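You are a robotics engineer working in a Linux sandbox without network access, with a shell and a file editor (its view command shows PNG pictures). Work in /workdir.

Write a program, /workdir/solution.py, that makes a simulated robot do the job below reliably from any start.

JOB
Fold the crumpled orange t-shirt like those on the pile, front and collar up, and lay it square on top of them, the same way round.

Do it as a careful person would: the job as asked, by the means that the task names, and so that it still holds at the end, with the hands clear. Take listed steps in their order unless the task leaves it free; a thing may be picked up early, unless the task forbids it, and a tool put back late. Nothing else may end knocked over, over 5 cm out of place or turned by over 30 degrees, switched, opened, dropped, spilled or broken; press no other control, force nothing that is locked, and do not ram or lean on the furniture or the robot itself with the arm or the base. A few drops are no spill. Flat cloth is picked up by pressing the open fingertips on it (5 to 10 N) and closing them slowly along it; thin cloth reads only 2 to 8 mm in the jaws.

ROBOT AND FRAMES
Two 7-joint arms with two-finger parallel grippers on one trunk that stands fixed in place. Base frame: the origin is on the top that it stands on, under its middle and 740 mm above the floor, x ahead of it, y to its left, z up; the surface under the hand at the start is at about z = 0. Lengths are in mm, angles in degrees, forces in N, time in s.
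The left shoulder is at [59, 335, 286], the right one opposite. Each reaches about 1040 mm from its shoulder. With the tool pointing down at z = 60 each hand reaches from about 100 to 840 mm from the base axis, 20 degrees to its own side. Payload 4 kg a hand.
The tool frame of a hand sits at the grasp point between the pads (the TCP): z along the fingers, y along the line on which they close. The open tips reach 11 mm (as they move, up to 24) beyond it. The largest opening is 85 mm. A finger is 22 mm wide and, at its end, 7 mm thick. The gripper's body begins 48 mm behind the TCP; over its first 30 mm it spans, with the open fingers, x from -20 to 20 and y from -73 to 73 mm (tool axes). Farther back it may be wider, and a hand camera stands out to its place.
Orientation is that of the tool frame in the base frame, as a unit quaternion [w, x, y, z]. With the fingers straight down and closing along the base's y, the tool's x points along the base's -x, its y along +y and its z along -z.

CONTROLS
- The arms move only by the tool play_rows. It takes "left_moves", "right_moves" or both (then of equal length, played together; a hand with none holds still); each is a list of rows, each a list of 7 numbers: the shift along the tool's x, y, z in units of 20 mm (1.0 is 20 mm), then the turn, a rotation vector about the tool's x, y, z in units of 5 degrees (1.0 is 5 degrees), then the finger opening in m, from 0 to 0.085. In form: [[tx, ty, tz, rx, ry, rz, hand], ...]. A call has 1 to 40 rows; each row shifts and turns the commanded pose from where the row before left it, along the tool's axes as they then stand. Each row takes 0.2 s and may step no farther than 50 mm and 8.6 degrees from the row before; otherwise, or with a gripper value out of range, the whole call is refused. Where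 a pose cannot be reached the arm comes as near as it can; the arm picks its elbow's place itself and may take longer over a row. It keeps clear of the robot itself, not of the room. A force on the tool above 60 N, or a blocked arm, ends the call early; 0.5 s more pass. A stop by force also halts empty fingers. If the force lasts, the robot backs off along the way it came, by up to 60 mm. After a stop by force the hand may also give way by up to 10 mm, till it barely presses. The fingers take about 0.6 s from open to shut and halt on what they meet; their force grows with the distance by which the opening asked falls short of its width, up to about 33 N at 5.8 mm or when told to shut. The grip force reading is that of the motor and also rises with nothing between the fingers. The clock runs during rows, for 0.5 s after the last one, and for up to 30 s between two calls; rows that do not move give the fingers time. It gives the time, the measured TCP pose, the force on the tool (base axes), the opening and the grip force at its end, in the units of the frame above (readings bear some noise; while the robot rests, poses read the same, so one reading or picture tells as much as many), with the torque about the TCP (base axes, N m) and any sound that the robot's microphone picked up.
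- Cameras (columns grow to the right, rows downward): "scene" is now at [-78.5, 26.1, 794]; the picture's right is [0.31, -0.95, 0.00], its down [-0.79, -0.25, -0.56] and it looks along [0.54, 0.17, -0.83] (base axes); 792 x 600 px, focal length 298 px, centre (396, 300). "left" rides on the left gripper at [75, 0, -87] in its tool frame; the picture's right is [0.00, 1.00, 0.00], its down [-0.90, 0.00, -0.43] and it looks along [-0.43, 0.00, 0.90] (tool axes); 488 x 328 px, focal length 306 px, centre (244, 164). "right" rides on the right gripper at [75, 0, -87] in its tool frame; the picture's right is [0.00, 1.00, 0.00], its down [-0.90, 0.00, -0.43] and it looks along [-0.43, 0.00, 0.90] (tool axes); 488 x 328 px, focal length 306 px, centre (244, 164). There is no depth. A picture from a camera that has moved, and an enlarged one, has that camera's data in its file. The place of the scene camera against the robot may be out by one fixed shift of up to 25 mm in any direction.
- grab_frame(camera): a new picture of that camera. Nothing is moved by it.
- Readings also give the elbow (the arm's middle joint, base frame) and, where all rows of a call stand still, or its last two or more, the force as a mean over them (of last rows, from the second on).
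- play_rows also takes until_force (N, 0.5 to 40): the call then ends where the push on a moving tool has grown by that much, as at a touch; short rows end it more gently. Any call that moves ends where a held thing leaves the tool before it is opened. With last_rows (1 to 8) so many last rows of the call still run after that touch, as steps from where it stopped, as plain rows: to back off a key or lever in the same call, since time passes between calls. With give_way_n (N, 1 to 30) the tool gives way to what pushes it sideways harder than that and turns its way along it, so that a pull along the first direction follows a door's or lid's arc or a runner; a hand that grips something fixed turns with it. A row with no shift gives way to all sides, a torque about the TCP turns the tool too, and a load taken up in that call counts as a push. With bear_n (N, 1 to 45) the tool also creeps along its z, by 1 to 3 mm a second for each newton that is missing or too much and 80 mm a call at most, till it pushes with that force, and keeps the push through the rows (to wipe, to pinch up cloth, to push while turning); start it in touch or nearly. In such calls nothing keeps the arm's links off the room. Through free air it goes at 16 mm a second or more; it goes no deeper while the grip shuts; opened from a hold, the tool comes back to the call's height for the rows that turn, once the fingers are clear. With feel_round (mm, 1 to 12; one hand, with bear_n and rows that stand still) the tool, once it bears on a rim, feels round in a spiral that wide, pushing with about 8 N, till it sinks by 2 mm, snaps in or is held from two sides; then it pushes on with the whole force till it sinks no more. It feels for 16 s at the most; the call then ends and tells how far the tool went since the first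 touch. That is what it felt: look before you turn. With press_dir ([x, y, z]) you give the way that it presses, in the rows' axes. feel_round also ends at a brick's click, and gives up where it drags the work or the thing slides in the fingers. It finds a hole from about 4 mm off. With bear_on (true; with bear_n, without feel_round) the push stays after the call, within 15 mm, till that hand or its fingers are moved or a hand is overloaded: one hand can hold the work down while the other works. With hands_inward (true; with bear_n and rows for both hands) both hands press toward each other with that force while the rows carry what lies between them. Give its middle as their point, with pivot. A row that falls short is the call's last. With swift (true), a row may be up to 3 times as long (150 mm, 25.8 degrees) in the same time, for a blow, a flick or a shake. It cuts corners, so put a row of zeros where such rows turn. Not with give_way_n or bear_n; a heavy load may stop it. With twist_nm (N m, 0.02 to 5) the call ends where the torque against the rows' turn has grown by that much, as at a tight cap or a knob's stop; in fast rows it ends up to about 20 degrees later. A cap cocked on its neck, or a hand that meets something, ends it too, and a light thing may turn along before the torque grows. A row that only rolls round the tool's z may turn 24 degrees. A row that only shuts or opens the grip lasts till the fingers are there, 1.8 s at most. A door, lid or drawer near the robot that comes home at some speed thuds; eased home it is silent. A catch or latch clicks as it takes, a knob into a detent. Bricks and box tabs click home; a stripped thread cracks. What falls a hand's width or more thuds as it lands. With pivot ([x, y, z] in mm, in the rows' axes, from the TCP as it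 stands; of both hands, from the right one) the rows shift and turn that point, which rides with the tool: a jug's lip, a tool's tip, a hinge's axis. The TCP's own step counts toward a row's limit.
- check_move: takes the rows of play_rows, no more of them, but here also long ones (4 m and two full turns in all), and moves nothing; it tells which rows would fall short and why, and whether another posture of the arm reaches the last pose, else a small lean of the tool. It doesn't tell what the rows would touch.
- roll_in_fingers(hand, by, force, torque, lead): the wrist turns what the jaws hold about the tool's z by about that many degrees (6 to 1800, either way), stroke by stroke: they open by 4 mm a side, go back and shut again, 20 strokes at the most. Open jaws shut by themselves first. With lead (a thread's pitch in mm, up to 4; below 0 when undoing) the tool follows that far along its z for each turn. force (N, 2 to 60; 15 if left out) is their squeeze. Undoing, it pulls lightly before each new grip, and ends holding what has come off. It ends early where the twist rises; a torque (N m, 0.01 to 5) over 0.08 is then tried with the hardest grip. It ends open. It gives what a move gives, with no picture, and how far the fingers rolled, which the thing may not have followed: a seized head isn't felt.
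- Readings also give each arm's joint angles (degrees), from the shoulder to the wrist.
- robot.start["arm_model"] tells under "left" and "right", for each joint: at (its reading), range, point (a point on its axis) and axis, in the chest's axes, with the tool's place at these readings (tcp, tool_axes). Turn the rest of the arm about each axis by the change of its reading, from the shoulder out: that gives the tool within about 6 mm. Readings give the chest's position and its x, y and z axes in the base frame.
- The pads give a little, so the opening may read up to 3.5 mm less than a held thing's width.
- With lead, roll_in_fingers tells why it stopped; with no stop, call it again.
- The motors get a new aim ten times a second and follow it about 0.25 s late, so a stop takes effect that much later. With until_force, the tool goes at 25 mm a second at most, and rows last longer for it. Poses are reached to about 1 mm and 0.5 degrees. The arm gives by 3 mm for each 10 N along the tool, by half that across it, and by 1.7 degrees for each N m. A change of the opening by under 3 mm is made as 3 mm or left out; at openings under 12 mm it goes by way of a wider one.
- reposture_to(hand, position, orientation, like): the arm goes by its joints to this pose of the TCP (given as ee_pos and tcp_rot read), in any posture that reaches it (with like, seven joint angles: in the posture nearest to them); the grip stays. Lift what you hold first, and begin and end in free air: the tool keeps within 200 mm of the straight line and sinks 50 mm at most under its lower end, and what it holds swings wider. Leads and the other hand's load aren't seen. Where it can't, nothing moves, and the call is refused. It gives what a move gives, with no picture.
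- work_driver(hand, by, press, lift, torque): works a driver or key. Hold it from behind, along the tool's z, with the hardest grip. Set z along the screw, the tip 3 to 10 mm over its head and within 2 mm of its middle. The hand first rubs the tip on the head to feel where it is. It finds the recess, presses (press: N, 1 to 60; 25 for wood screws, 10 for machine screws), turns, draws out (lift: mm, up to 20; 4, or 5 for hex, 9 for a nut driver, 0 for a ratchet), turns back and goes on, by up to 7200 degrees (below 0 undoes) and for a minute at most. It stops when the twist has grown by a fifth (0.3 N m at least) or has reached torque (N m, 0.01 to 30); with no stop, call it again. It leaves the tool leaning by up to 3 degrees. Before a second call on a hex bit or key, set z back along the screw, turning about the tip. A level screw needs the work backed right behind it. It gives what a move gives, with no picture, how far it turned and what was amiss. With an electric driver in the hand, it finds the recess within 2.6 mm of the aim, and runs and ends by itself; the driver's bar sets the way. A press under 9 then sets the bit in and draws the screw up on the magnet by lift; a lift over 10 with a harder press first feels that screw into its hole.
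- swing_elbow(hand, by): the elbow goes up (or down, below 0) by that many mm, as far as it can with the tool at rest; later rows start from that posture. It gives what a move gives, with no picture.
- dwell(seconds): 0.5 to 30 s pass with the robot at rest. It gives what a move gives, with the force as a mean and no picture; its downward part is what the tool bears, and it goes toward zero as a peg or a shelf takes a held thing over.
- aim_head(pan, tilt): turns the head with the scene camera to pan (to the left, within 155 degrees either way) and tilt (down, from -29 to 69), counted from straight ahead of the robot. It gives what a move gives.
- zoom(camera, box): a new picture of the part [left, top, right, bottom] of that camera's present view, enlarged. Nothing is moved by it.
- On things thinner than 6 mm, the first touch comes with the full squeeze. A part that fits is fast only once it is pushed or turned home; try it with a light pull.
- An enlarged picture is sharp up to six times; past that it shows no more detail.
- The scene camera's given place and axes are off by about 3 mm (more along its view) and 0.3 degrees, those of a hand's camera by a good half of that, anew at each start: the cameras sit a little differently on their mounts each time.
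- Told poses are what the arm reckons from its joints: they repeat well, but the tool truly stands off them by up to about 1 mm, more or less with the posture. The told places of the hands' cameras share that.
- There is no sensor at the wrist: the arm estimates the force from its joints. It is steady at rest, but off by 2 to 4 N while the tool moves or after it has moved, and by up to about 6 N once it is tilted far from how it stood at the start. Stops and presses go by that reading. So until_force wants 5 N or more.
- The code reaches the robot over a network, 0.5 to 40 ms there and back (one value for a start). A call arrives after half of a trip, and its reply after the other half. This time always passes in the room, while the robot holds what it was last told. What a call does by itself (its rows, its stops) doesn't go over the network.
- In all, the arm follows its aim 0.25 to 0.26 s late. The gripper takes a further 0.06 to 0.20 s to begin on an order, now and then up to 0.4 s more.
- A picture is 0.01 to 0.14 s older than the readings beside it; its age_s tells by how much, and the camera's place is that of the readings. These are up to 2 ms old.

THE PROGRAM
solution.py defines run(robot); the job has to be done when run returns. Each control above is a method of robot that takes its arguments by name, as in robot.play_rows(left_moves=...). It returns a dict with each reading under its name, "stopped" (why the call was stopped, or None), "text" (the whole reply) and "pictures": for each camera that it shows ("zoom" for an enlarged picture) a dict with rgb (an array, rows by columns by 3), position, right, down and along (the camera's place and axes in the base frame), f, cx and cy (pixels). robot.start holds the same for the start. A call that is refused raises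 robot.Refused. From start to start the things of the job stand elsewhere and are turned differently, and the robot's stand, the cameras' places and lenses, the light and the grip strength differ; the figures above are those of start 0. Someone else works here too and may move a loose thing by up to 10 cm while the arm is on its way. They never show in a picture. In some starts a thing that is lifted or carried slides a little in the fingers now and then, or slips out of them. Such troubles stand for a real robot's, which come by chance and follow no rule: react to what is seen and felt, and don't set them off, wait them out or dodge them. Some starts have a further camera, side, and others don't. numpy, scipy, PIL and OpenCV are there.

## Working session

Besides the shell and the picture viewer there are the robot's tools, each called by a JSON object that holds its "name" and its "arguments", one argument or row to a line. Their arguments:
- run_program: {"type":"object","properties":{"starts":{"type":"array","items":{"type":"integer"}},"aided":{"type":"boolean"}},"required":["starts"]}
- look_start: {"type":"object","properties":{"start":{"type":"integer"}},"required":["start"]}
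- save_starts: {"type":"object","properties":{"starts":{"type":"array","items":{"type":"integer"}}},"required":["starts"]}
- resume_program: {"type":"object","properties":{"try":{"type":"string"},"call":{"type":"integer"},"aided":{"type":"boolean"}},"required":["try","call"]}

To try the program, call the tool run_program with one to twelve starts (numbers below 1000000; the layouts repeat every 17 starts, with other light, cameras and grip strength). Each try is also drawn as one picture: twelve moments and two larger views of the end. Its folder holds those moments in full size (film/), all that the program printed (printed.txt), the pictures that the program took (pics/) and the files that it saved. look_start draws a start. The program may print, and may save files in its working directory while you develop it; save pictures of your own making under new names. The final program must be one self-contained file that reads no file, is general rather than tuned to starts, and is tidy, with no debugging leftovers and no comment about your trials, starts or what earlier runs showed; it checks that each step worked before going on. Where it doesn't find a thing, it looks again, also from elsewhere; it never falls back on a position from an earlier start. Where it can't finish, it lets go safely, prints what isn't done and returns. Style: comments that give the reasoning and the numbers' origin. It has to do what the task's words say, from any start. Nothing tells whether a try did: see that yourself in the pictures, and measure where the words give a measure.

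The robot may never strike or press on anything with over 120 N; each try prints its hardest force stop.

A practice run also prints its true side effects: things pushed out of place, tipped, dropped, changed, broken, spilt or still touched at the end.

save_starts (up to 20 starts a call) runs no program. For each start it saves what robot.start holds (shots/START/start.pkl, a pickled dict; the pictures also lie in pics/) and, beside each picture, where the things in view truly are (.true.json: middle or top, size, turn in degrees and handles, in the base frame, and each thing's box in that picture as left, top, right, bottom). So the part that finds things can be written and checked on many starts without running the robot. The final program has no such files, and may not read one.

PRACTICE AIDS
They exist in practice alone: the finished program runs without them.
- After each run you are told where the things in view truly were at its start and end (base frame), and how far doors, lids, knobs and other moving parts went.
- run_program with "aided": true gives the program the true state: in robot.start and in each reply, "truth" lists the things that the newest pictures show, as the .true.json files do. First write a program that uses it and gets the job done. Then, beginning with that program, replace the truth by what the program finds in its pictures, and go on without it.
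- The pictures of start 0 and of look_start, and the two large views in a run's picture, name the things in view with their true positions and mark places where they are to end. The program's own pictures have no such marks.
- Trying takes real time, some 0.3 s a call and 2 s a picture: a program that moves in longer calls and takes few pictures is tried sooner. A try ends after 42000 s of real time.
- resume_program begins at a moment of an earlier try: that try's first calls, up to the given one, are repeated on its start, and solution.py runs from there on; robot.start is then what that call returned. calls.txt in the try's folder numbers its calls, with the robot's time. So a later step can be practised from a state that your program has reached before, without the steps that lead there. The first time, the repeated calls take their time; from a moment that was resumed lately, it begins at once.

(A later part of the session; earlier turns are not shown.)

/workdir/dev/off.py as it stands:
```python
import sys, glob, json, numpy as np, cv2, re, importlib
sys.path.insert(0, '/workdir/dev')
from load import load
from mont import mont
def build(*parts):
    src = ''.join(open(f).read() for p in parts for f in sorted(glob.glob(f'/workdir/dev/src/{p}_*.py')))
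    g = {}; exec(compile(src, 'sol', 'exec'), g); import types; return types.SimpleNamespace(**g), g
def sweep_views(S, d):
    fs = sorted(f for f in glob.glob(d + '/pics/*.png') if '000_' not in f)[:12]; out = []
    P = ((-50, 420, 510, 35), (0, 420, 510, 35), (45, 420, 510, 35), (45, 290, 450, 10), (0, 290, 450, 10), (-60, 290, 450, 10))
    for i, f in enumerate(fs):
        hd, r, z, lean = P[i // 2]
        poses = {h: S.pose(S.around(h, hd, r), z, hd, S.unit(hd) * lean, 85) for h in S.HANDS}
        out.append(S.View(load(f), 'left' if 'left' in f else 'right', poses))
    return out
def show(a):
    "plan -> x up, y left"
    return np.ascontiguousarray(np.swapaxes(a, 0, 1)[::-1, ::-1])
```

```bash
cd /workdir/dev; cat src/h_hands.py
```

```text
# ------------------------------------------------------------------ skills

def astride(grip, opening):
    """The pose in which a grip's inner finger stands in its place while the hand is open so far."""
    inward, lean = inward_of(grip)
    slope = np.sin(np.radians(lean))
    corner = 9 * abs(np.sin(np.radians(tipping(grip))))     # a tipped finger stands on its corner
    # The outer finger, 7 mm thick, is aimed 1.5 mm into the table; the arm's give makes 5 N of that.
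    return changed(grip, -inward * opening / 2, corner + max(grip[2], (opening + 7) * slope - 1.5) - opening / 2 * slope, opening)


def spanned(poses, span):
    """Poses of both hands, moved apart or together to this distance."""
    line = poses['left'][..., :2] - poses['right'][..., :2]
    shift = line * (span / length(line) - 1)[..., None] / 2
    return {h: poses[h] + np.concatenate([sign * shift, 0 * poses[h][..., 2:]], -1) for h, sign in pair(1)}


def bridge(start, end, bulge):
    """A way from some poses to others for hands that hold the shirt: up first, and never farther apart."""
    share = np.array([0, .15, .3, .5, .7, .85, 1])

    def between(a, b):
        return np.linspace(a, b, 21)[np.rint(20 * share).astype(int)]

    ways = {h: between(start[h], end[h]) for h in start}
    middle = np.mean([way[:, :2] for way in ways.values()], 0)
    middle += unit(bearing(middle)) * bulge * np.sin(np.pi * share)[:, None]
    half = 0
    if len(ways) == 2:
        spans = [length(poses['left'][:2] - poses['right'][:2]) for poses in (start, end)]
        half = unit(90 + between(slant(start), slant(end))) * between(*spans)[:, None] / 2
    for hand, way in ways.items():
        way[:, :2] = middle + half * dict(pair(1))[hand]
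        way[:, 2] = np.interp(share, (0, .5), (max(start[hand][2], CLEAR), end[hand][2]))
        way[:, 3] = heading(hand, way) + between(roll_of(hand, start[hand]), wrap(roll_of(hand, end[hand])))
        way[:, 6] = 0
    return {h: list(way) for h, way in ways.items()}


class Hands:
    """Looking, pinching, leading the cloth and letting it go."""

    def __init__(self, robot):
        self.robot, self.arms, self.room, self.holding = robot, Arms(robot), None, []

    def view(self, hand):
        return View(self.robot.grab_frame(camera=hand)['pictures'][hand], hand, self.arms.pose)

    def sweep(self):
        """Views of the whole table, from poses near the robot and high above what stands there."""
        arms, views = self.arms, []
        if self.room:
            arms.travel(AT_REST)
        arms.move({h: [changed(p, around(h, heading(h, p), 330) - p[:2], z=330)] for h, p in arms.pose.items()})
        for hand in HANDS:
            arms.straighten(hand, lookout(hand, np.clip(heading(hand, arms.pose[hand]), -25, 25), 370, 440, 25))
        for place in [(a, 420, 510, 35) for a in (-50, 0, 45)] + [(a, 290, 450, 4) for a in (45, 0, -60)]:
            # The walls are not known yet, so the hands keep their lean: it holds the wrists back over the robot.
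            arms.play(paced({h: np.array(arms.swing(h, lookout(h, *place))) for h in HANDS}, 46))
            views += [self.view(h) for h in HANDS]
        return views

    def effort(self, hand, poses):
        """The price of going to poses: about 0.05 a row."""
        now = self.arms.pose[hand]
        roll = wrap(roll_of(hand, poses)) - roll_of(hand, now)
        return length(poses[:, :3] - now[:3]) / 900 + abs(roll) / 160

    def look_at(self, points):
        """Bring one camera over the points and the other to where it sees the rest; the hands in that order."""
        options = {}
        for hand in HANDS:
            poses = vantages(hand, points[:, :2].mean(0))
            balls, strain = strain_of(hand, poses, self.room.walls)
            poses, balls, strain = (part[strain < LIMIT / 2] for part in (poses, balls, strain))
            eye, rays, shown = sights(hand, poses, points)
            # Near and steep is best: then the unknown height of the cloth matters least.
            blur = (length(rays) / 500 + 4 * (length(rays[..., :2]) / rays[..., 2]) ** 2).mean(1)
            options[hand] = poses, balls, eye, rays, shown, strain + self.effort(hand, poses), blur
        scores = {h: cost + blur + 30 * (~shown).mean(1) for h, (*_, shown, cost, blur) in options.items()}
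        first = min(HANDS, key=lambda h: scores[h].min() if len(scores[h]) else np.inf)
        second = OTHER[first]
        goal, goal_balls, goal_eye, goal_rays, seen = (part[scores[first].argmin()] for part in options[first][:5])
        poses, balls, eye, rays, shown, cost, blur = options[second]
        shown = shown & ~blocked(eye, rays, *covering(first, goal))
        seen = seen & ~blocked(goal_eye, goal_rays, *covering(second, poses))
        score = cost + blur / 8 + 2 * crowding(balls, goal_balls) + (20 * ~seen + 20 * ~(seen | shown) + ~shown).mean(1)
        self.arms.travel({first: goal, second: poses[score.argmin()]})
        return first, second

    def find_shirt(self, points, height):
        """Look at the shirt where it is expected; if it isn't all there, look where it goes on, or everywhere."""
        views = []
        for _ in range(3):
            for rank, hand in enumerate(self.look_at(at(points, height))):
                views.insert(rank, self.view(hand))
                shirt = Shirt(views, self.room, height)
                if shirt.found and shirt.whole:
                    self.room.note(views[:1])
                    return shirt
            if not shirt.found:
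                shirt = Shirt(self.sweep(), self.room, height)
                if not shirt.found:
                    raise Trouble('the orange shirt is nowhere in view')
            middle = shirt.outline.mean(0)
            points = middle + 1.25 * (shirt.outline[::20] - middle)
        return shirt

    def park(self, hand, way):
        """A pose for an idle hand, clear of the other one's way and of the cloth that hangs from that."""
        others = np.concatenate(np.linspace(way[:-1], way[1:], 5))
        angle, radius, z = grid(range(-105, 106, 15), (270, 350, 430), (250, 350, 450)).T
        now = self.arms.pose[hand]
        poses = np.c_[around(hand, angle, radius), z, angle + np.clip(roll_of(hand, now), -90, 90),
                      unit(angle) * (z[:, None] - 250) / 8, np.full(len(z), OPEN)]
        balls, strain = strain_of(hand, poses, self.room.walls)
        near = crowding(balls[:, None], posture(OTHER[hand], others)[0]) + excess(length(poses[:, None, :2] - others[:, :2]), 350, 120)
        return poses[np.argmin(strain + near.max(1) + self.effort(hand, poses))]

    def easiest(self, strokes, limit=2 * LIMIT):
        """The number of the stroke that strains the arms least, and that stroke with its tilts; None if none will do."""
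        ratings = [rate(self.room, stroke) for stroke in strokes]
        choice = int(np.argmin([strain for strain, _ in ratings]))
        return (choice, ratings[choice][1]) if ratings[choice][0] < limit else None

    def approach(self, stroke, goals):
        """Bring hands to where a stroke begins, and an idle one out of its way."""
        for hand, poses in stroke.items():
            if OTHER[hand] not in stroke:
                goals[OTHER[hand]] = self.park(OTHER[hand], [goals[hand], *poses])
        self.arms.travel(goals)

    def feel(self, hand):
        """Lower a hand till it touches; the height of its fingertips there."""
        now = self.arms.pose[hand]
        if not self.arms.play({hand: [changed(now, z=z) for z in np.arange(now[2] - 5, -12, -5)]}, until_force=6):
            raise Trouble('a hand met nothing on its way down')
        return self.arms.pose[hand][2]

    def height_at(self, point):
        """The height of what stands at a point, by touch."""
        found = self.easiest([{h: pose(point, 40, camera, opening=20)[None]} for h in HANDS for camera in range(0, 180, 30)])
        if not found:
            raise Trouble('no hand reaches the pile')
        (hand, (probe,)), = found[1].items()
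        self.approach(found[1], {hand: changed(probe, z=CLEAR)})
        height = self.feel(hand) - 9 * np.sin(np.radians(length(probe[4:6])))
        self.arms.move({hand: [changed(self.arms.pose[hand], z=height + CLEAR)]})
        return height

    def aim(self, hand, grip, shirt):
        """Check from close by that the shirt lies as it was seen, and set the grip on its edge anew."""
        view, (inward, lean) = self.view(hand), inward_of(grip)
        spots = grip[:2] + 1.8 * DISC
        depth = np.where(look_up(shirt.to_print, spots) > 30, look_up(shirt.depth, spots), 0)
        if all(np.mean(shown & (abs(depth) > 22) & ((cloth > .5) != (depth > 0))) > .05
               for cloth, shown in (view.sample(view.orange, at(spots, height)) for height in (8, 25, 45))):
            raise Trouble('the shirt is not where it was seen')
        edge = grip[:2] - inward * (grip[6] - SPARE)
        spots = edge + turned(grid(range(-16, 17), (-7, 0, 7)), bearing(inward))
        cloth, shown = (part.reshape(-1, 3) for part in view.sample(view.orange, at(spots, 1 + lean)))
        first = np.argmax((cloth > .5).any(1))
        return changed(grip, inward * (first - 16)) if first and shown.all() else grip

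    def pinch(self, shirt, stroke, heap):
        """Take hold at a stroke's grips: on edges of the cloth, or on a heap of unknown height."""
        grips = {h: poses[0] for h, poses in stroke.items()}
        self.approach(stroke, {h: over(grip) for h, grip in grips.items()})
        if heap:
            for hand in grips:
                self.feel(hand)
            rows = {h: [changed(self.arms.pose[h], opening=o) for o in np.linspace(grip[6], AJAR, 7)] for h, grip in grips.items()}
        else:
            grips = {h: self.aim(h, grip, shirt) for h, grip in grips.items()}
            rows = {h: [changed(astride(grip, o), opening=max(o, AJAR)) for o in np.linspace(grip[6], 0, 7)] for h, grip in grips.items()}
            self.arms.play({h: [changed(r[0], z=r[0][2] + up) for up in (62, 26, 7, 0)] for h, r in rows.items()})
        self.holding = list(grips)
        if all(inward_of(grip)[1] < 6 for grip in grips.values()):
            self.arms.play(rows, bear_n=7)
        else:                                      # pressing on the folded shirt would keep the outer finger off the table
            self.arms.play({h: r[1:] for h, r in rows.items()})
        # The order to shut goes by itself: a row that only shuts lasts till the fingers are there.
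        self.arms.play({h: [changed(self.arms.pose[h], opening=0)] for h in grips})
        self.check_hold()

    def held(self):
        return [h for h in self.holding if self.arms.holds(h)]

    def check_hold(self):
        if self.held() != self.holding:
            raise Trouble('a hand holds no cloth')

    def carry(self, goals):
        """Bring the cloth to poses of the hands that hold it."""
        start, plans = {h: self.arms.pose[h] for h in goals}, []
        for bulge in (0, 70, -70, 140):
            plans.append(self.arms.plan(bridge(start, goals, bulge), 42))
            if plans[-1][1] < LIMIT / 2:
                break
        tracks, strain = min(plans, key=lambda plan: plan[1])
        if strain > 2 * LIMIT:
            raise Trouble('no free way for the shirt')
        self.arms.play(tracks)
        self.check_hold()

    def span(self):
        return length(self.arms.pose['left'][:2] - self.arms.pose['right'][:2])

    def stretch(self, span):
        """Draw the hands apart to this span, or till the cloth between them is taut; the span to go on with."""
        if span - self.span() < 8:
            return span
        goals = spanned(self.arms.pose, span)
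        count = int((span - self.span()) / 9) + 1
        taut = self.arms.play({h: np.linspace(self.arms.pose[h], goals[h], count + 1)[1:] for h in HANDS}, until_force=5)
        self.check_hold()
        return self.span() - 8 * taut

    def release(self, directions, opening, wipe):
        """Open with the trailing finger standing still, wipe on so far, and rise.

        Wiping smooths the tuft out and leaves nothing on the fingers, but it draws a loose flap along.
        """
        now, far = self.arms.pose, opening / 2 + wipe
        rows = [(opening / 4, 0), *[(d, 0) for d in np.linspace(opening / 2, far, 4)], (far, 35), (far, 70)]
        self.arms.play({h: [changed(now[h], d * along, now[h][2] + up, np.clip(2 * d, 16, opening)) for d, up in rows]
                        for h, along in directions.items()}, leeway=50)
        self.holding = []

    def lead(self, stroke, step, hang=None, span=None, opening=16, wipe=27):
        """Lead the cloth along a stroke in rows of `step` mm, and let it go.

        It is carried to the pose numbered `hang`, and there stretched to `span` at the most.
        """
        rest = {h: poses[hang or 1:] for h, poses in stroke.items()}
        if hang:
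            if hang > 1:
                self.arms.move({h: list(poses[1:hang]) for h, poses in stroke.items()}, step)
            if span:
                rest = spanned(rest, min(span, self.span()))
            self.carry({h: poses[0] for h, poses in rest.items()})
            if span:
                rest = spanned(rest, self.stretch(span))
            rest = {h: poses[1:] for h, poses in rest.items()}
        self.arms.move({h: list(poses) for h, poses in rest.items()}, step)
        self.check_hold()
        self.release({h: unit(bearing(poses[-1] - poses[-2])) for h, poses in stroke.items()}, opening, wipe)

    def lead_alone(self, hand, stroke):
        """Lead the cloth along a stroke with the one hand that still holds it; the other makes way."""
        idle, self.holding = OTHER[hand], [hand]
        stroke = joined({hand: [self.arms.pose[hand]]}, stroke)
        self.arms.move({idle: self.arms.swing(idle, self.park(idle, stroke[hand]))})
        self.lead(stroke, 42, hang=1)

    def let_go(self):
        """After trouble: set down what is still held, open, and lift the hands clear."""
        arms, held = self.arms, self.held()
        self.holding = []
        steps = [lambda: arms.move({h: [changed(arms.pose[h], z=min(arms.pose[h][2], CLEAR))] for h in held})] if held else []
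        steps += [lambda: arms.play({h: [changed(p, opening=max(p[6], THIN))] for h, p in arms.pose.items()}),
                  lambda: arms.move({h: [changed(p, z=max(p[2], 1.5 * CLEAR))] for h, p in arms.pose.items()})]
        for step in steps:
            try:
                step()
            except Trouble as trouble:
                print('while letting go:', trouble)

    def push(self, pile, shift):
        """Slide the pile by the sides of the open fingers, set against its lowest shirt."""
        along, options = unit(bearing(shift)), []
        # The fingers are 22 mm wide.  They lean back a little and reach down as far as they may, so that both meet
        # the lowest shirt and neither meets the one above it.  A hand that has to lean sideways opens less,
        # so that one finger is at most 12 mm higher than the other.
        contact = -along * (abs(along) @ pile.size / 2 + 12)
        spots = to_world(pile.frame, np.array([contact - 22 * along, contact + shift]))
        ahead = pile.frame[2] + bearing(shift)
        for hand, flip, lean, sideways in product(HANDS, (0, 180), (9, 20, 32), range(-21, 22, 7)):
            slopes = np.sin(np.radians([lean, abs(sideways)]))
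            opening = min(12 / max(slopes[1], .01) - 14, THICK)
            z = max(9, 3 + slopes @ (11, opening / 2 + 7))
            poses = np.array([pose(spot, z, ahead + flip, turned((lean, sideways), ahead), opening) for spot in spots])
            strain = strain_of(hand, np.linspace(*poses, 5), self.room.walls)[1].max()
            options.append((strain + (lean - 9) / 6 + abs(sideways) / 7, hand, poses))
        strain, hand, poses = min(options, key=lambda option: option[0])
        if strain > 2 * LIMIT:
            raise Trouble('the pile cannot be pushed from there')
        self.approach({hand: poses}, {hand: changed(poses[0], z=poses[0, 2] + CLEAR)})
        back = changed(poses[1], -22 * unit(ahead))
        for goal, step in ((poses[0], 30), (poses[1], 12), (back, 20), (changed(back, z=CLEAR), 45)):
            now = self.arms.pose[hand]
            self.arms.play({hand: paced({hand: np.array([now, [*goal[:3], *now[3:]]])}, step)[hand][1:]})
```

```bash
cd /workdir/dev; python3 top.py 033 "159 160 161 163 165 170 171 172 179 181 184"
```

```text
(no output)
```

View /workdir/dev/m.png

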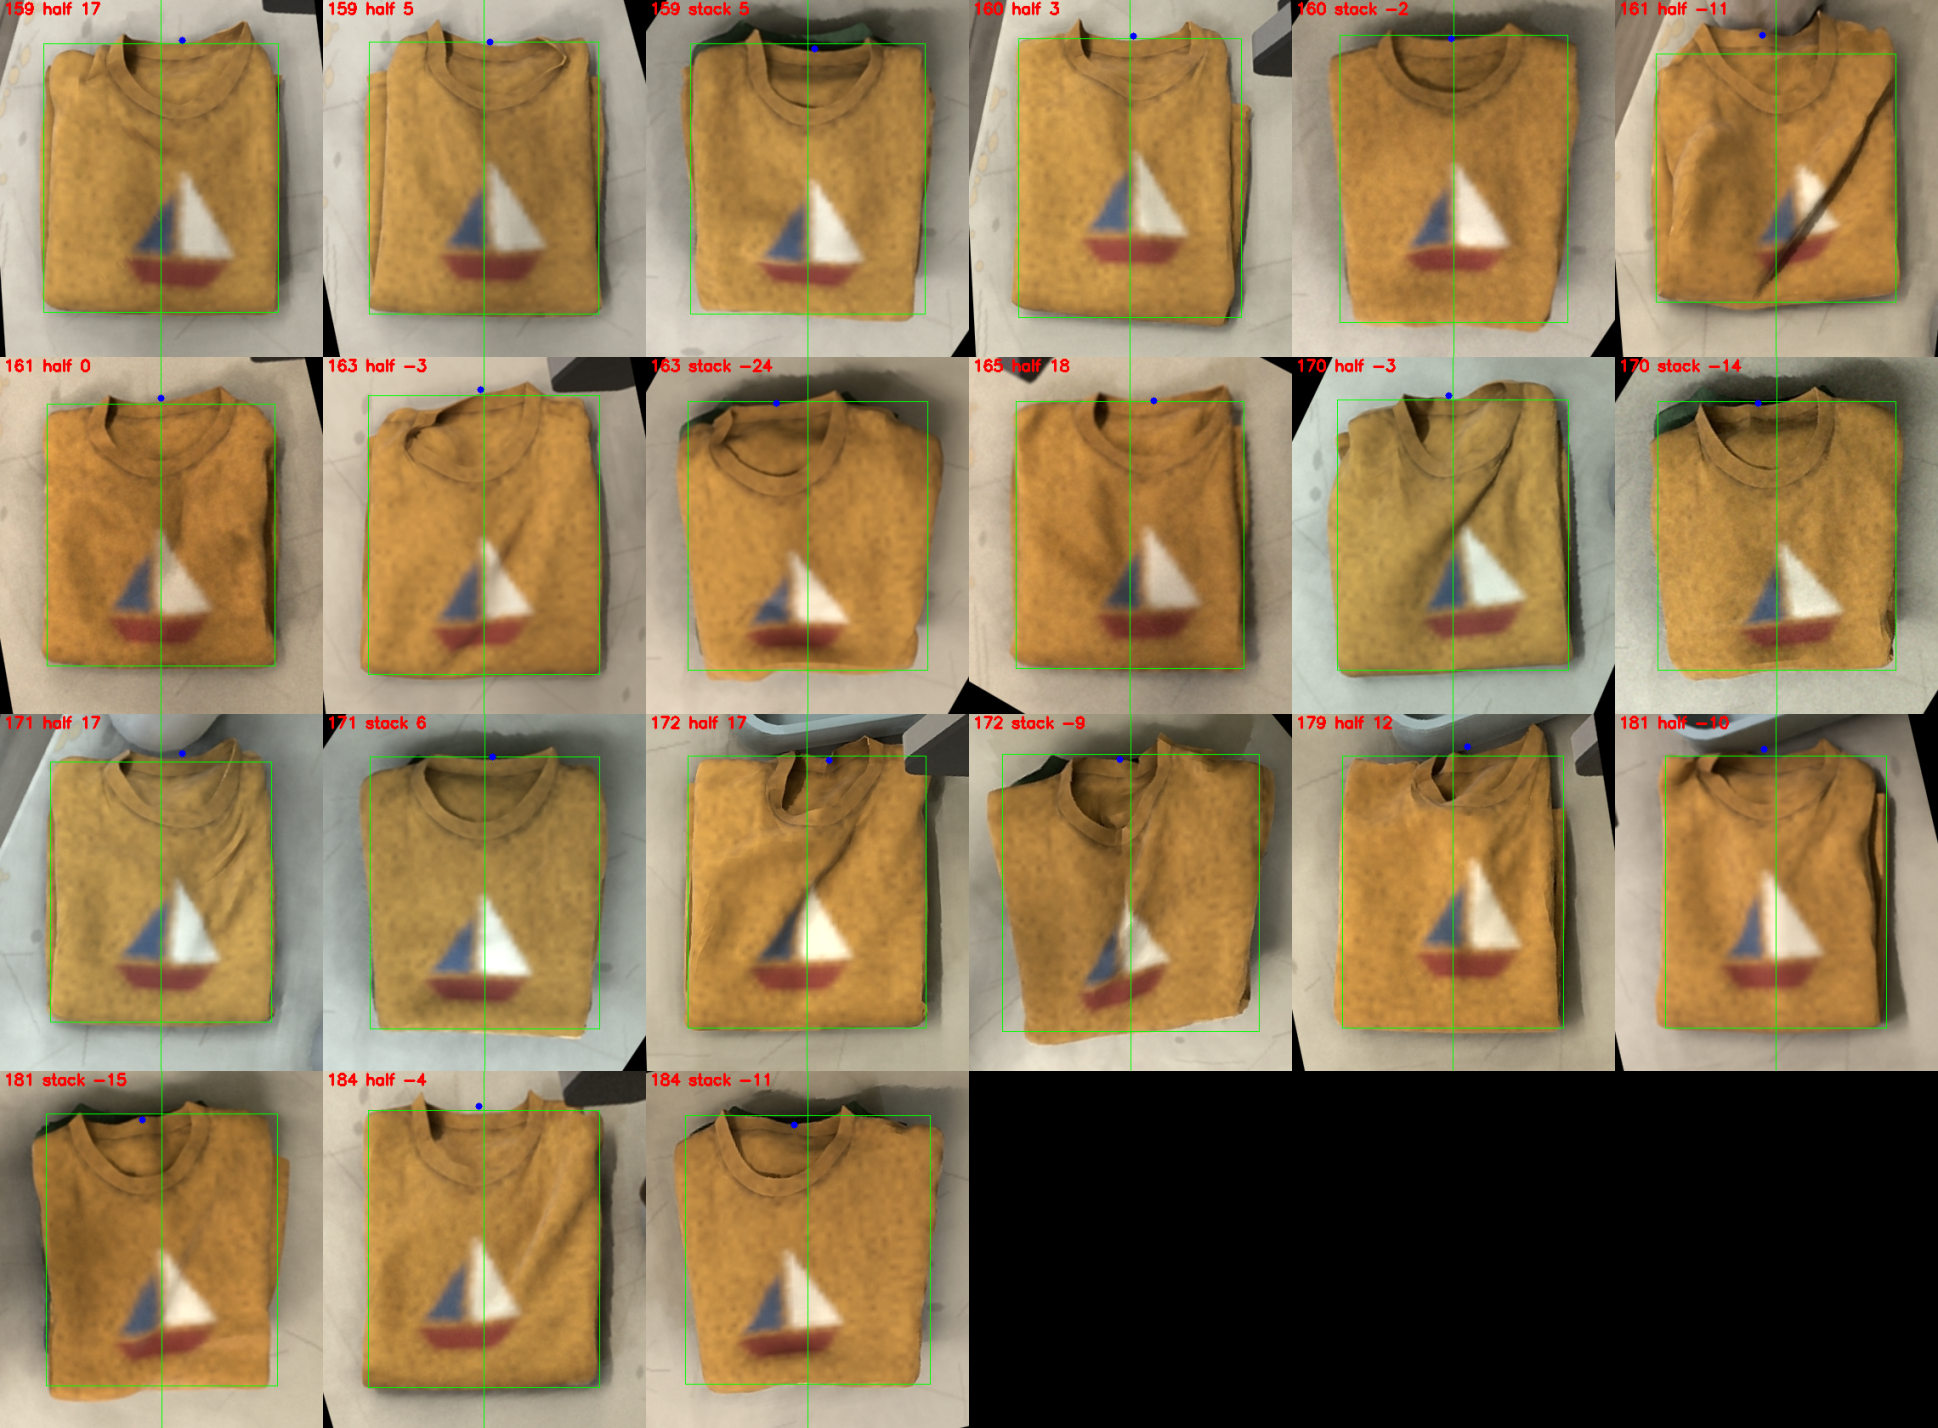

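```bash
cd /workdir/dev; cat bbox.py; python3 bbox.py 033; python3 shear.py 033; python3 corn.py 033
```

```text
"""bbox.py runs: bounding box of the stacked shirt against the true pile"""
from off import *
import zlib, base64, pickle
S, g = build('[a-i]'); np.set_printoptions(precision=0, suppress=True, linewidth=200); rows = []
for run in sys.argv[1].split():
  for d in sorted(glob.glob(f'/workdir/runs/{run}_start*')):
    log = open(d + '/log.txt').read(); ns = sorted(int(re.findall(r'shirt_(\d+)', f)[0]) for f in glob.glob(d + '/shirt_*.txt'))
    for blk in log.split('== step after call ')[1:]:
        if 'neat' not in blk or "'stack']" not in blk.split('\n')[0]: continue
        c0 = int(blk.split()[0]); later = [n for n in ns if n > c0]; P = pickle.loads(zlib.decompress(base64.b64decode(open(f'{d}/state_{c0}.txt').read())))['pile']
        sh = object.__new__(S.Shirt); sh.trace(S.border(np.loadtxt(f'{d}/shirt_{later[0]}.txt').reshape(-1, 2), 2)); o = S.outlines(S.opened(sh.depth > 0, 8), 0)[0]
        loc = S.to_local(P['frame'], o); fr, size, stray = sh.squared(P['frame'][2]); rs = S.rectangle(o, P['frame'][2])[1]; m = re.findall(r'corners (\[.*\])', blk)
        c = np.ptp(S.to_local(fr, np.array(eval(m[0]))[:, :2]), axis=0) if m else ''
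        e = np.r_[-loc.min(0), loc.max(0)] - (94.5, 114.5) * 2; rows.append([*size, *rs, *e])
        print(d[-12:], 'median', size, 'least rect', rs, 'true corners', c, 'edges -x -y +x +y', e, 'fill', round(S.area(o) / rs.prod(), 2), 'stray', round(stray), re.findall(r'neat (\w+)', blk)[0], re.findall(r'top (\d+)', blk)[:1])
print(np.mean(rows, 0), np.std(rows, 0))
033_start159 median [184. 212.] least rect [198. 222.] true corners [187. 209.] edges -x -y +x +y [  2.  13.   8. -14.] fill 0.88 stray 12 True ['76']
033_start160 median [178. 225.] least rect [195. 240.] true corners [193. 218.] edges -x -y +x +y [5. 7. 1. 5.] fill 0.84 stray 10 True ['82']
033_start163 median [188. 211.] least rect [208. 225.] true corners [199. 199.] edges -x -y +x +y [-3.  3. 22. -7.] fill 0.83 stray 11 False ['81']
033_start170 median [187. 210.] least rect [201. 223.] true corners [188. 215.] edges -x -y +x +y [ -1.   8.  12. -12.] fill 0.87 stray 11 True ['86']
033_start171 median [180. 214.] least rect [191. 225.] true corners [187. 210.] edges -x -y +x +y [-1. -3.  4. -2.] fill 0.87 stray 8 True ['77']
033_start172 median [201. 217.] least rect [220. 230.] true corners [216. 221.] edges -x -y +x +y [ 2.  0. 28.  2.] fill 0.84 stray 16 False ['73']
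033_start181 median [181. 214.] least rect [197. 227.] true corners [183. 220.] edges -x -y +x +y [ 6.  7.  4. -3.] fill 0.86 stray 11 False ['81']
033_start184 median [191. 211.] least rect [211. 220.] true corners [209. 203.] edges -x -y +x +y [  5.   3.  18. -10.] fill 0.85 stray 10 True ['77']
[186. 214. 203. 227.   2.   5.  12.  -5.] [7. 5. 9. 6. 3. 5. 9. 6.]
033 159 A neck [ -1. 188.] -> [ 7. 85.] res   8 turn  0 ->  1 mid [  3. -16.] tip [22.  4.] [53.  2.] [51.  8.] lean [28. -1.] [16. -5.] tw [69. 26.] o [6.8, 8.0]
033 160 A neck [-19. 195.] -> [ -4. 107.] res  15 turn  5 ->  0 mid [-1. -3.] tip [21.  3.] [52.  8.] [50.  7.] lean [28.  4.] [17. -3.] tw [68. 25.] o [5.9, 4.9]
033 163 A neck [ -6. 197.] -> [-11.  98.] res  -5 turn -1 -> -4 mid [ 7. -7.] tip [22.  4.] [52.  8.] [51.  8.] lean [29.  4.] [16. -5.] tw [71. 25.] o [6.3, 6.0]
033 170 A neck [  4. 189.] -> [-7. 92.] res -11 turn -4 -> -2 mid [  4. -13.] tip [23.  4.] [53.  2.] [51.  7.] lean [28. -1.] [16. -4.] tw [69. 25.] o [6.8, 6.5]
033 171 A neck [ 13. 184.] -> [  9. 106.] res  -4 turn -0 ->  1 mid [ 5. -1.] tip [22.  4.] [54.  3.] [45.  8.] lean [21. -1.] [12. -5.] tw [68. 26.] o [7.1, 6.8]
033 172 B neck [ 18. 183.] -> [12. 99.] res  -6 turn -1 -> -6 mid [ 9. -5.] tip [18. -7.] [ 35. -10.] [28. -8.] lean [15.  9.] [-14.  17.] tw [-8. -1.] o [6.5, 5.3]
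033 181 B neck [-14. 192.] -> [-15.  98.] res  -0 turn  1 -> -1 mid [-1. -4.] tip [18. -7.] [34. -7.] [28.  1.] lean [16. 17.] [-20.  15.] tw [-8. -1.] o [6.8, 7.2]
033 184 A neck [  3. 191.] -> [-3. 91.] res  -6 turn -4 -> -4 mid [ 1. -7.] tip [23.  4.] [42. -4.] [40.  2.] lean [32.  5.] [17.  2.] tw [57. 23.] o [7.2, 6.8]
033_start159 [ -91. -102.    9.] [  88. -109.    8.] [-69. 105.   7.] [ 77. 107.  19.] -> [ -82. -103.   49.] [  84. -108.   42.] [-98.  87.  51.] [ 89. 102.  66.] | own [-37.  82.] [29. 73.] [ 37. -13.] [-45. -13.] -> [-55.  91.] [50. 68.] [38. 19.] [-26.  37.]
033_start160 [ -92. -100.   18.] [  72. -120.   12.] [-86. 107.  10.] [ 75. 112.   4.] -> [ -79. -108.   54.] [  73. -113.   53.] [-97.  96.  48.] [ 96. 105.  55.] | own [-21.  67.] [27. 58.] [ 54. -50.] [-48.  12.] -> [-24.  64.] [34. 61.] [49.  8.] [-47.  31.]
033_start163 [ -96. -103.   19.] [  90. -110.   12.] [-91.  78.   2.] [ 78. 104.  21.] -> [ -81. -115.   46.] [  81. -105.   48.] [-97.  84.  47.] [103.  77.  48.] | own [-24.  75.] [23. 79.] [-39.  15.] [-50. -32.] -> [-35.  79.] [19. 63.] [12. 64.] [-46.  -4.]
033_start170 [ -91. -105.   21.] [  85. -102.   20.] [-92.  79.  12.] [ 70. 115.  13.] -> [ -70. -113.   44.] [  85. -100.   52.] [-101.   75.   52.] [ 87. 101.  47.] | own [-51.  80.] [11. 83.] [19. -5.] [-53.  -8.] -> [-35.  76.] [33. 84.] [ 5. 20.] [-43.  17.]
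033_start171 [-83. -99.  16.] [  80. -103.   21.] [-82. 101.   7.] [ 72. 110.  12.] -> [ -82. -106.   57.] [  74. -112.   56.] [-98.  89.  42.] [89. 98. 49.] | own [-15.  83.] [19. 76.] [ 25. -17.] [-63.  13.] -> [-17.  89.] [32. 75.] [37. 10.] [-46.  41.]
033_start172 [ -96. -101.   20.] [  84. -104.   12.] [-83. 102.  14.] [ 89. 108.  24.] -> [ -82. -119.   53.] [ 89. -87.  49.] [-116.   80.   59.] [100. 103.  56.] | own [-21.  77.] [19. 71.] [-24.  31.] [-67.  17.] -> [-32.  81.] [52. 94.] [20. 88.] [-66.  27.]
033_start181 [ -95. -101.   17.] [  81. -100.    6.] [-84. 104.  29.] [ 72. 107.   3.] -> [ -88. -118.   55.] [  79. -102.   59.] [-100.   85.   50.] [ 83. 103.  54.] | own [-30.  88.] [16. 75.] [ 62. -15.] [-18.  -9.] -> [-12.  74.] [52. 84.] [70.  3.] [-4. 30.]
033_start184 [ -92. -109.   16.] [  83. -105.   21.] [-88.  97.  24.] [92. 97. 24.] -> [ -74. -114.   48.] [  86. -110.   60.] [-102.   82.   42.] [107.  90.  67.] | own [-25.  81.] [29. 80.] [30. 18.] [-47.   8.] -> [-28.  84.] [31. 74.] [29. 40.] [-43.  16.]
[[[ -92. -102.   17.]
  [  83. -107.   14.]
  [ -85.   97.   13.]
  [  78.  107.   15.]]

 [[ -80. -112.   51.]
  [  81. -105.   52.]
  [-101.   85.   49.]
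  [  94.   97.   55.]]] [[[-28.  79.]
  [ 22.  75.]
  [ 21.  -5.]
  [-49.  -2.]]

 [[-30.  80.]
  [ 38.  75.]
  [ 32.  31.]
  [-40.  24.]]]
```

```bash
cd /workdir/dev; grep -B14 -A4 "Trying again" ../runs/033_start181/log.txt | cut -c1-330; echo; grep -B8 -A4 "Trying again: a move ended early: a hand" ../runs/033_start186/log.txt | cut -c1-330; cat src/c_robot.py
```

```text
#86 [2549s t=210.0 cpu0.6] approach13  [293,-88,496] F[0,1,1] o84.8 g0 q[36,10,-2,74,-36,84,23] | [168,-128,195] F[-1,2,1] o46.8 g0 q[27,3,-11,131,-20,55,-45]
#87 [2553s t=213.7 cpu0.0] approach12  [260,-45,408] F[0,0,0] o66.8 g0 q[48,11,-12,77,-4,86,62] | [130,-107,120] F[0,1,0] o39.6 g0 q[84,14,-4,136,21,38,-141]
#88 [2557s t=216.8 cpu0.0] approach12  [359,-268,121] F[-1,1,-1] o39.6 g0 q[57,62,-24,40,22,81,143] | [129,-107,119] F[1,1,0] o39.6 g0 q[89,14,0,136,21,38,-142]
#89 [2559s t=218.6 cpu0.0] straighten0  [359,-269,121] F[0,0,-1] o39.6 g0 q[64,60,0,41,1,79,151] | [129,-107,120] F[1,1,0] o39.6 g0 q[89,14,0,136,21,38,-142]
#90 pic left cpu0.0 own [[364, -280, 10], [118, -107, 11], [216, 178, 1], [610, -84, 18]] neck [357.0, -39.0, 6.0] open 0.71 top 23.0 corners [[618, -76, 13], [218, 189, 19], [118, -107, 11], [364, -280, 10]]
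   aim left [ 370. -252.    2.  145.    1.    2.   39.] moved -3
#91 pic right cpu0.0 own [[364, -280, 10], [118, -107, 11], [216, 178, 1], [610, -84, 18]] neck [357.0, -39.0, 6.0] open 0.71 top 23.0 corners [[618, -76, 13], [218, 189, 19], [118, -107, 11], [364, -280, 10]]
   aim right [142. -98.   2. 325.  13.  -6.  39.] moved -5
#92 [2576s t=220.0 cpu0.0] pinch4  [358,-268,24] F[1,0,1] o39.6 g0 q[64,66,0,47,2,68,150] | [125,-111,26] F[0,0,1] o39.6 g0 q[99,33,12,143,28,13,-152]
#93 [2635s t=222.0 cpu0.0] pinch7  [369,-256,26] F[-1,0,5] o12.0 g0 q[63,65,-1,50,3,66,151] | [138,-97,27] F[-2,0,7] o12.0 g0 q[97,33,12,140,28,15,-150]
#94 [2840s t=227.5 cpu0.0] pinch1  [371,-254,26] F[0,1,7] o3.6 g10 q[63,65,-1,50,3,66,151] | [138,-95,27] F[0,0,7] o3.6 g6 q[97,33,12,140,28,15,-150]
#95 [3027s t=235.4 cpu0.1] carry35  [188,-297,445] F[0,1,-1] o3.2 g8 q[82,34,29,42,-34,90,-54] | [451,-354,446] F[-2,0,0] o3.2 g4 q[102,-42,60,85,34,91,98]
#96 [3051s t=236.5 cpu0.0] stretch3  [178,-296,444] F[0,2,-2] o3.2 g7 q[84,33,29,44,-34,88,-55] | [461,-356,445] F[-3,0,0] o3.2 g5 q[104,-42,62,84,34,91,99]
#97 [3141s t=240.7 cpu0.0] lead20  [227,26,110] F[1,0,0] o3.2 g6 q[85,25,32,122,-21,39,-28] | [519,-42,128] F[-4,1,1] o3.2 g5 q[175,-72,90,83,72,92,86]
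Trying again: a move ended early: a hand fell short
#98 [3159s t=241.5 cpu0.0] let_go1  [227,27,110] F[0,0,-1] o3.2 g8 q[85,25,32,122,-21,39,-28] | [518,-42,120] F[-2,2,2] o3.2 g5 q[175,-73,91,84,73,91,85]
#99 [3186s t=242.7 cpu0.0] let_go1  [227,26,109] F[-1,1,-2] o39.2 g0 q[84,25,31,122,-21,39,-28] | [519,-43,119] F[-1,2,2] o39.2 g0 q[175,-73,91,84,73,91,85]
#100 [3197s t=243.8 cpu0.0] let_go2  [227,26,166] F[1,1,0] o39.2 g0 q[89,18,35,118,-14,49,-35] | [521,-44,165] F[-1,0,0] o39.2 g0 q[176,-65,95,80,65,90,89]
== step after call 100 things [(array([455., 349.]), 691), (array([ 134., -575.]), 395)] ['spread', 'spread', 'drop']

   aim left [238. 142.   2. 331.  -6.  -2.  60.] moved 0
#196 pic right cpu0.0 own [[128, -242, 12], [88, -214, 10], [235, 51, 17], [299, 62, 14]] neck [308.0, 149.0, 2.0] open 0.48 top 42.0 corners [[266, 187, 2], [40, -184, 10], [180, -271, 4], [380, 96, 6]]
   aim right [341.  80.   2. 331. -22.   6.  60.] moved -9
#197 [5706s t=448.5 cpu0.0] pinch4  [254,170,22] F[1,0,5] o61.2 g1 q[38,32,7,140,-38,15,34] | [364,105,24] F[0,2,4] o60.5 g0 q[50,56,12,77,-32,64,-53]
#198 [5785s t=450.4 cpu0.0] pinch7  [241,144,28] F[3,2,5] o13.0 g3 q[44,32,8,139,-38,17,29] | [350,80,29] F[1,4,5] o12.2 g1 q[49,52,11,84,-32,61,-50]
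#199 [5836s t=452.1 cpu0.0] pinch1  [240,142,28] F[1,-1,6] o4.3 g29 q[45,32,8,138,-38,17,28] | [350,78,29] F[0,2,8] o3.2 g29 q[49,53,11,84,-32,61,-50]
#200 [5940s t=456.1 cpu0.0] lead16  [48,-191,47] F[1,0,1] o4.3 g29 q[97,41,15,105,-40,28,-23] | [165,-259,44] F[-1,4,0] o3.2 g29 q[25,38,13,139,-23,38,-19]
#201 [5978s t=458.0 cpu0.0] release7  [22,-237,64] F[2,0,-1] o16.6 g0 q[102,44,19,95,-37,36,-31] | [140,-306,78] F[0,3,-1] o15.8 g0 q[21,30,21,144,-15,41,-15]
Trying again: a move ended early: a hand fell short
#202 [5992s t=459.5 cpu0.0] let_go3  [25,-231,61] F[0,0,-1] o16.6 g0 q[65,45,-28,112,-62,-1,10] | [143,-302,76] F[-1,2,0] o15.8 g0 q[28,38,20,137,-12,49,-25]
#203 [5999s t=460.7 cpu0.0] let_go1  [25,-232,60] F[1,1,0] o39.2 g0 q[65,45,-28,112,-61,-1,10] | [142,-302,76] F[1,3,0] o38.9 g0 q[28,38,20,137,-13,49,-25]
#204 [6003s t=462.0 cpu0.0] let_go3  [26,-231,162] F[1,1,-1] o39.2 g0 q[84,29,0,108,-51,23,-10] | [142,-302,160] F[3,4,-1] o39.2 g0 q[32,22,23,134,-6,67,-32]
== step after call 204 things [(array([663., 493.]), 404), (array([-226.,  129.]), 335)] ['tow', 'tow', 'drop']
# ------------------------------------------------------------------ motion
CLEAR = 95        # fingertip height for travel: above the pile, the heap and a low basket
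OPEN = 85


def lookout(hand, angle, radius, z, lean):
    """An open hand that points and looks away from its shoulder."""
    return pose(around(hand, angle, radius), z, angle, unit(angle) * lean, OPEN)


AT_REST = {hand: lookout(hand, 0, 390, 250, 0) for hand in HANDS}     # far from each other and from any joint's limit


class Arms:
    """Moves the two hands through poses and checks that they got there."""

    def __init__(self, robot):
        self.robot, self.walls, self.pose = robot, [], {}
        self.reading = robot.start
        for hand in HANDS:
            opening = self.reading[hand + '_opening']
            self.pose[hand] = pose((0, 0), 0, 0, opening=min(opening, OPEN) if opening > 15 else 0)
        self.take(robot.start)

    def measured(self, hand):
        w, x, y, z = self.reading[hand + '_tcp_rot']
        return np.array(self.reading[hand + '_ee_pos'], float), Rotation.from_quat([x, y, z, w]).as_matrix()

    def take(self, reply):
        """Note a reply; the poses then are the measured ones."""
        self.reading = reply
        for hand in HANDS:
            tcp, axes = self.measured(hand)
            x, z, opening = axes[:, 0], axes[:, 2], self.pose[hand][6]
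            level = x + x[2] / (1 - z[2]) * (z - [0, 0, 1])
            tip = tcp + tip_length(opening) * z
            camera = heading(hand, tip) + SENSE[hand] * reply[hand + '_joint angles'][6]     # tells which way the wrist has rolled
            camera += wrap(bearing(level) - camera)
            tilt = unit(bearing(z)) * np.degrees(np.arccos(min(-z[2], 1)))
            self.pose[hand] = pose(tip[:2], tip[2], camera, tilt, opening)

    def play(self, tracks, leeway=15, **options):
        """Play poses, one to a row.  With options, tell whether they ended the move; without, the hands must arrive."""
        for first in range(0, len(next(iter(tracks.values()))), 40):
            moves = {}
            for hand, track in tracks.items():
                track = np.array(track[first:first + 40])
                tcp, axes = (np.concatenate([[now], rest]) for now, rest in zip(self.measured(hand), tool_frame(track)))
                back = np.swapaxes(axes[:-1], 1, 2)
                shift = (back @ np.diff(tcp, axis=0)[..., None])[..., 0]
                turn = Rotation.from_matrix(back @ axes[1:]).as_rotvec(degrees=True)
                moves[hand + '_moves'] = np.c_[shift / 20, turn / 5, np.clip(track[:, 6], 0, OPEN) / 1000].tolist()
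                self.pose[hand] = track[-1]
            aims = dict(self.pose)
            try:
                self.take(self.robot.play_rows(**moves, **options))
            except self.robot.Refused as refusal:
                self.take(self.reading)
                raise Trouble(f'a move was refused: {refusal}')
            if options:
                return bool(self.reading['stopped'])
            if self.reading['stopped'] or any(length(aims[h][:3] - self.pose[h][:3]) > leeway for h in tracks):
                raise Trouble(f"a move ended early: {self.reading['stopped'] or 'a hand fell short'}")

    def plan(self, ways, step, exact=False):
        """Rows through the given poses, and their worst strain."""
        count = len(next(iter(ways.values())))
        tracks = {h: np.array([self.pose[h], *ways.get(h, [self.pose[h]] * count)]) for h in HANDS}
        for track in tracks.values():
            track[:, 3] = np.unwrap(track[:, 3], period=360)
        tracks, strain = relieved(paced(tracks, 45, 12), self.walls, [h for h in HANDS if h not in ways], exact)
        return {h: track[1:] for h, track in paced(tracks, step).items() if h in ways}, strain

    def move(self, ways, step=46, **options):
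        """Go through poses; the openings change evenly on the way."""
        tracks, strain = self.plan(ways, step)
        if strain > 2 * LIMIT:
            raise Trouble('the arms cannot follow a move')
        return self.play(tracks, **options)

    def swing(self, hand, goal, pull=0):
        """A way for an empty hand: up and round its own shoulder, drawn in by the share `pull` on the way."""
        start = changed(self.pose[hand], z=max(self.pose[hand][2], CLEAR - 5))
        share = np.linspace(0, 1, 7)
        course = np.array([heading(hand, p) for p in (start, goal)])
        radius = np.array([length(p[:2] - SHOULDER[hand][:2]) for p in (start, goal)])
        way = np.linspace(start, goal, 7)
        angle = np.interp(share, (0, 1), course)
        way[:, :2] = around(hand, angle, np.interp(share, (0, 1), radius) * (1 - pull * np.sin(np.pi * share)))
        way[:, 3] = angle + np.interp(share, (0, 1), (roll_of(hand, start), wrap(roll_of(hand, goal))))
        way[:, 2] += 250 * max(pull, 0) * np.sin(np.pi * share)
        return list(way)

    def travel(self, goals, detour=True):
        """Bring empty hands to poses, if need be one after the other or by a detour."""
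        self.level_elbows(self.pose, AT_REST)
        best = None
        for pull, first in [(p, f) for f in (None, *goals) for p in (0, .25, -.2)]:
            ways = {h: self.swing(h, goal, pull) for h, goal in goals.items()}
            if first:
                ways = {h: way + way[-1:] * 7 if h == first else way[:1] * 7 + way for h, way in ways.items()}
            tracks, strain = self.plan(ways, 46, exact=True)
            if best is None or strain < best[1] - 1:
                best = tracks, strain
            if strain < LIMIT / 2:
                break
        if best[1] > LIMIT and detour:
            self.travel(AT_REST, False)
            return self.travel(goals, False)
        if best[1] > 2 * LIMIT:
            raise Trouble('no free way for the hands')
        count = len(next(iter(best[0].values())))
        for rows in np.array_split(np.arange(count), count // 18 + 1):
            self.play({h: track[rows] for h, track in best[0].items()})
            self.level_elbows(self.pose)

    def straighten(self, hand, goal):
        """Go to a pose by the joints, ending with the arm in its upright plane."""
        tcp, axes = tool_frame(changed(goal, opening=self.pose[hand][6]))
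        x, y, z, w = Rotation.from_matrix(axes).as_quat()
        try:
            self.take(self.robot.reposture_to(hand=hand, position=tcp.tolist(), orientation=np.array([w, x, y, z]).tolist(),
                                              like=joint_angles(hand, goal).tolist()))
        except self.robot.Refused as refusal:
            raise Trouble(f'an arm could not be straightened: {refusal}')

    def level_elbows(self, *places):
        """An elbow lags whenever its hand swings round, and the lags would add up.

        It is brought back into its plane at the first of these places where that works.
        """
        for place, hand in ((place, hand) for place in places for hand in HANDS):
            off = length(self.reading[hand + '_elbow'] - posture(hand, self.pose[hand])[0][ELBOW])
            if off > 40 or abs(self.reading[hand + '_joint angles'][2]) > 35:
                with suppress(Trouble):            # too near the other arm: it is done at the next stop
                    self.straighten(hand, place[hand])

    def holds(self, hand):
        """Shut and empty, the jaws read 0; the thinnest tuft of cloth keeps them 0.3 mm apart."""
        return self.reading[hand + '_opening'] > .15
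```

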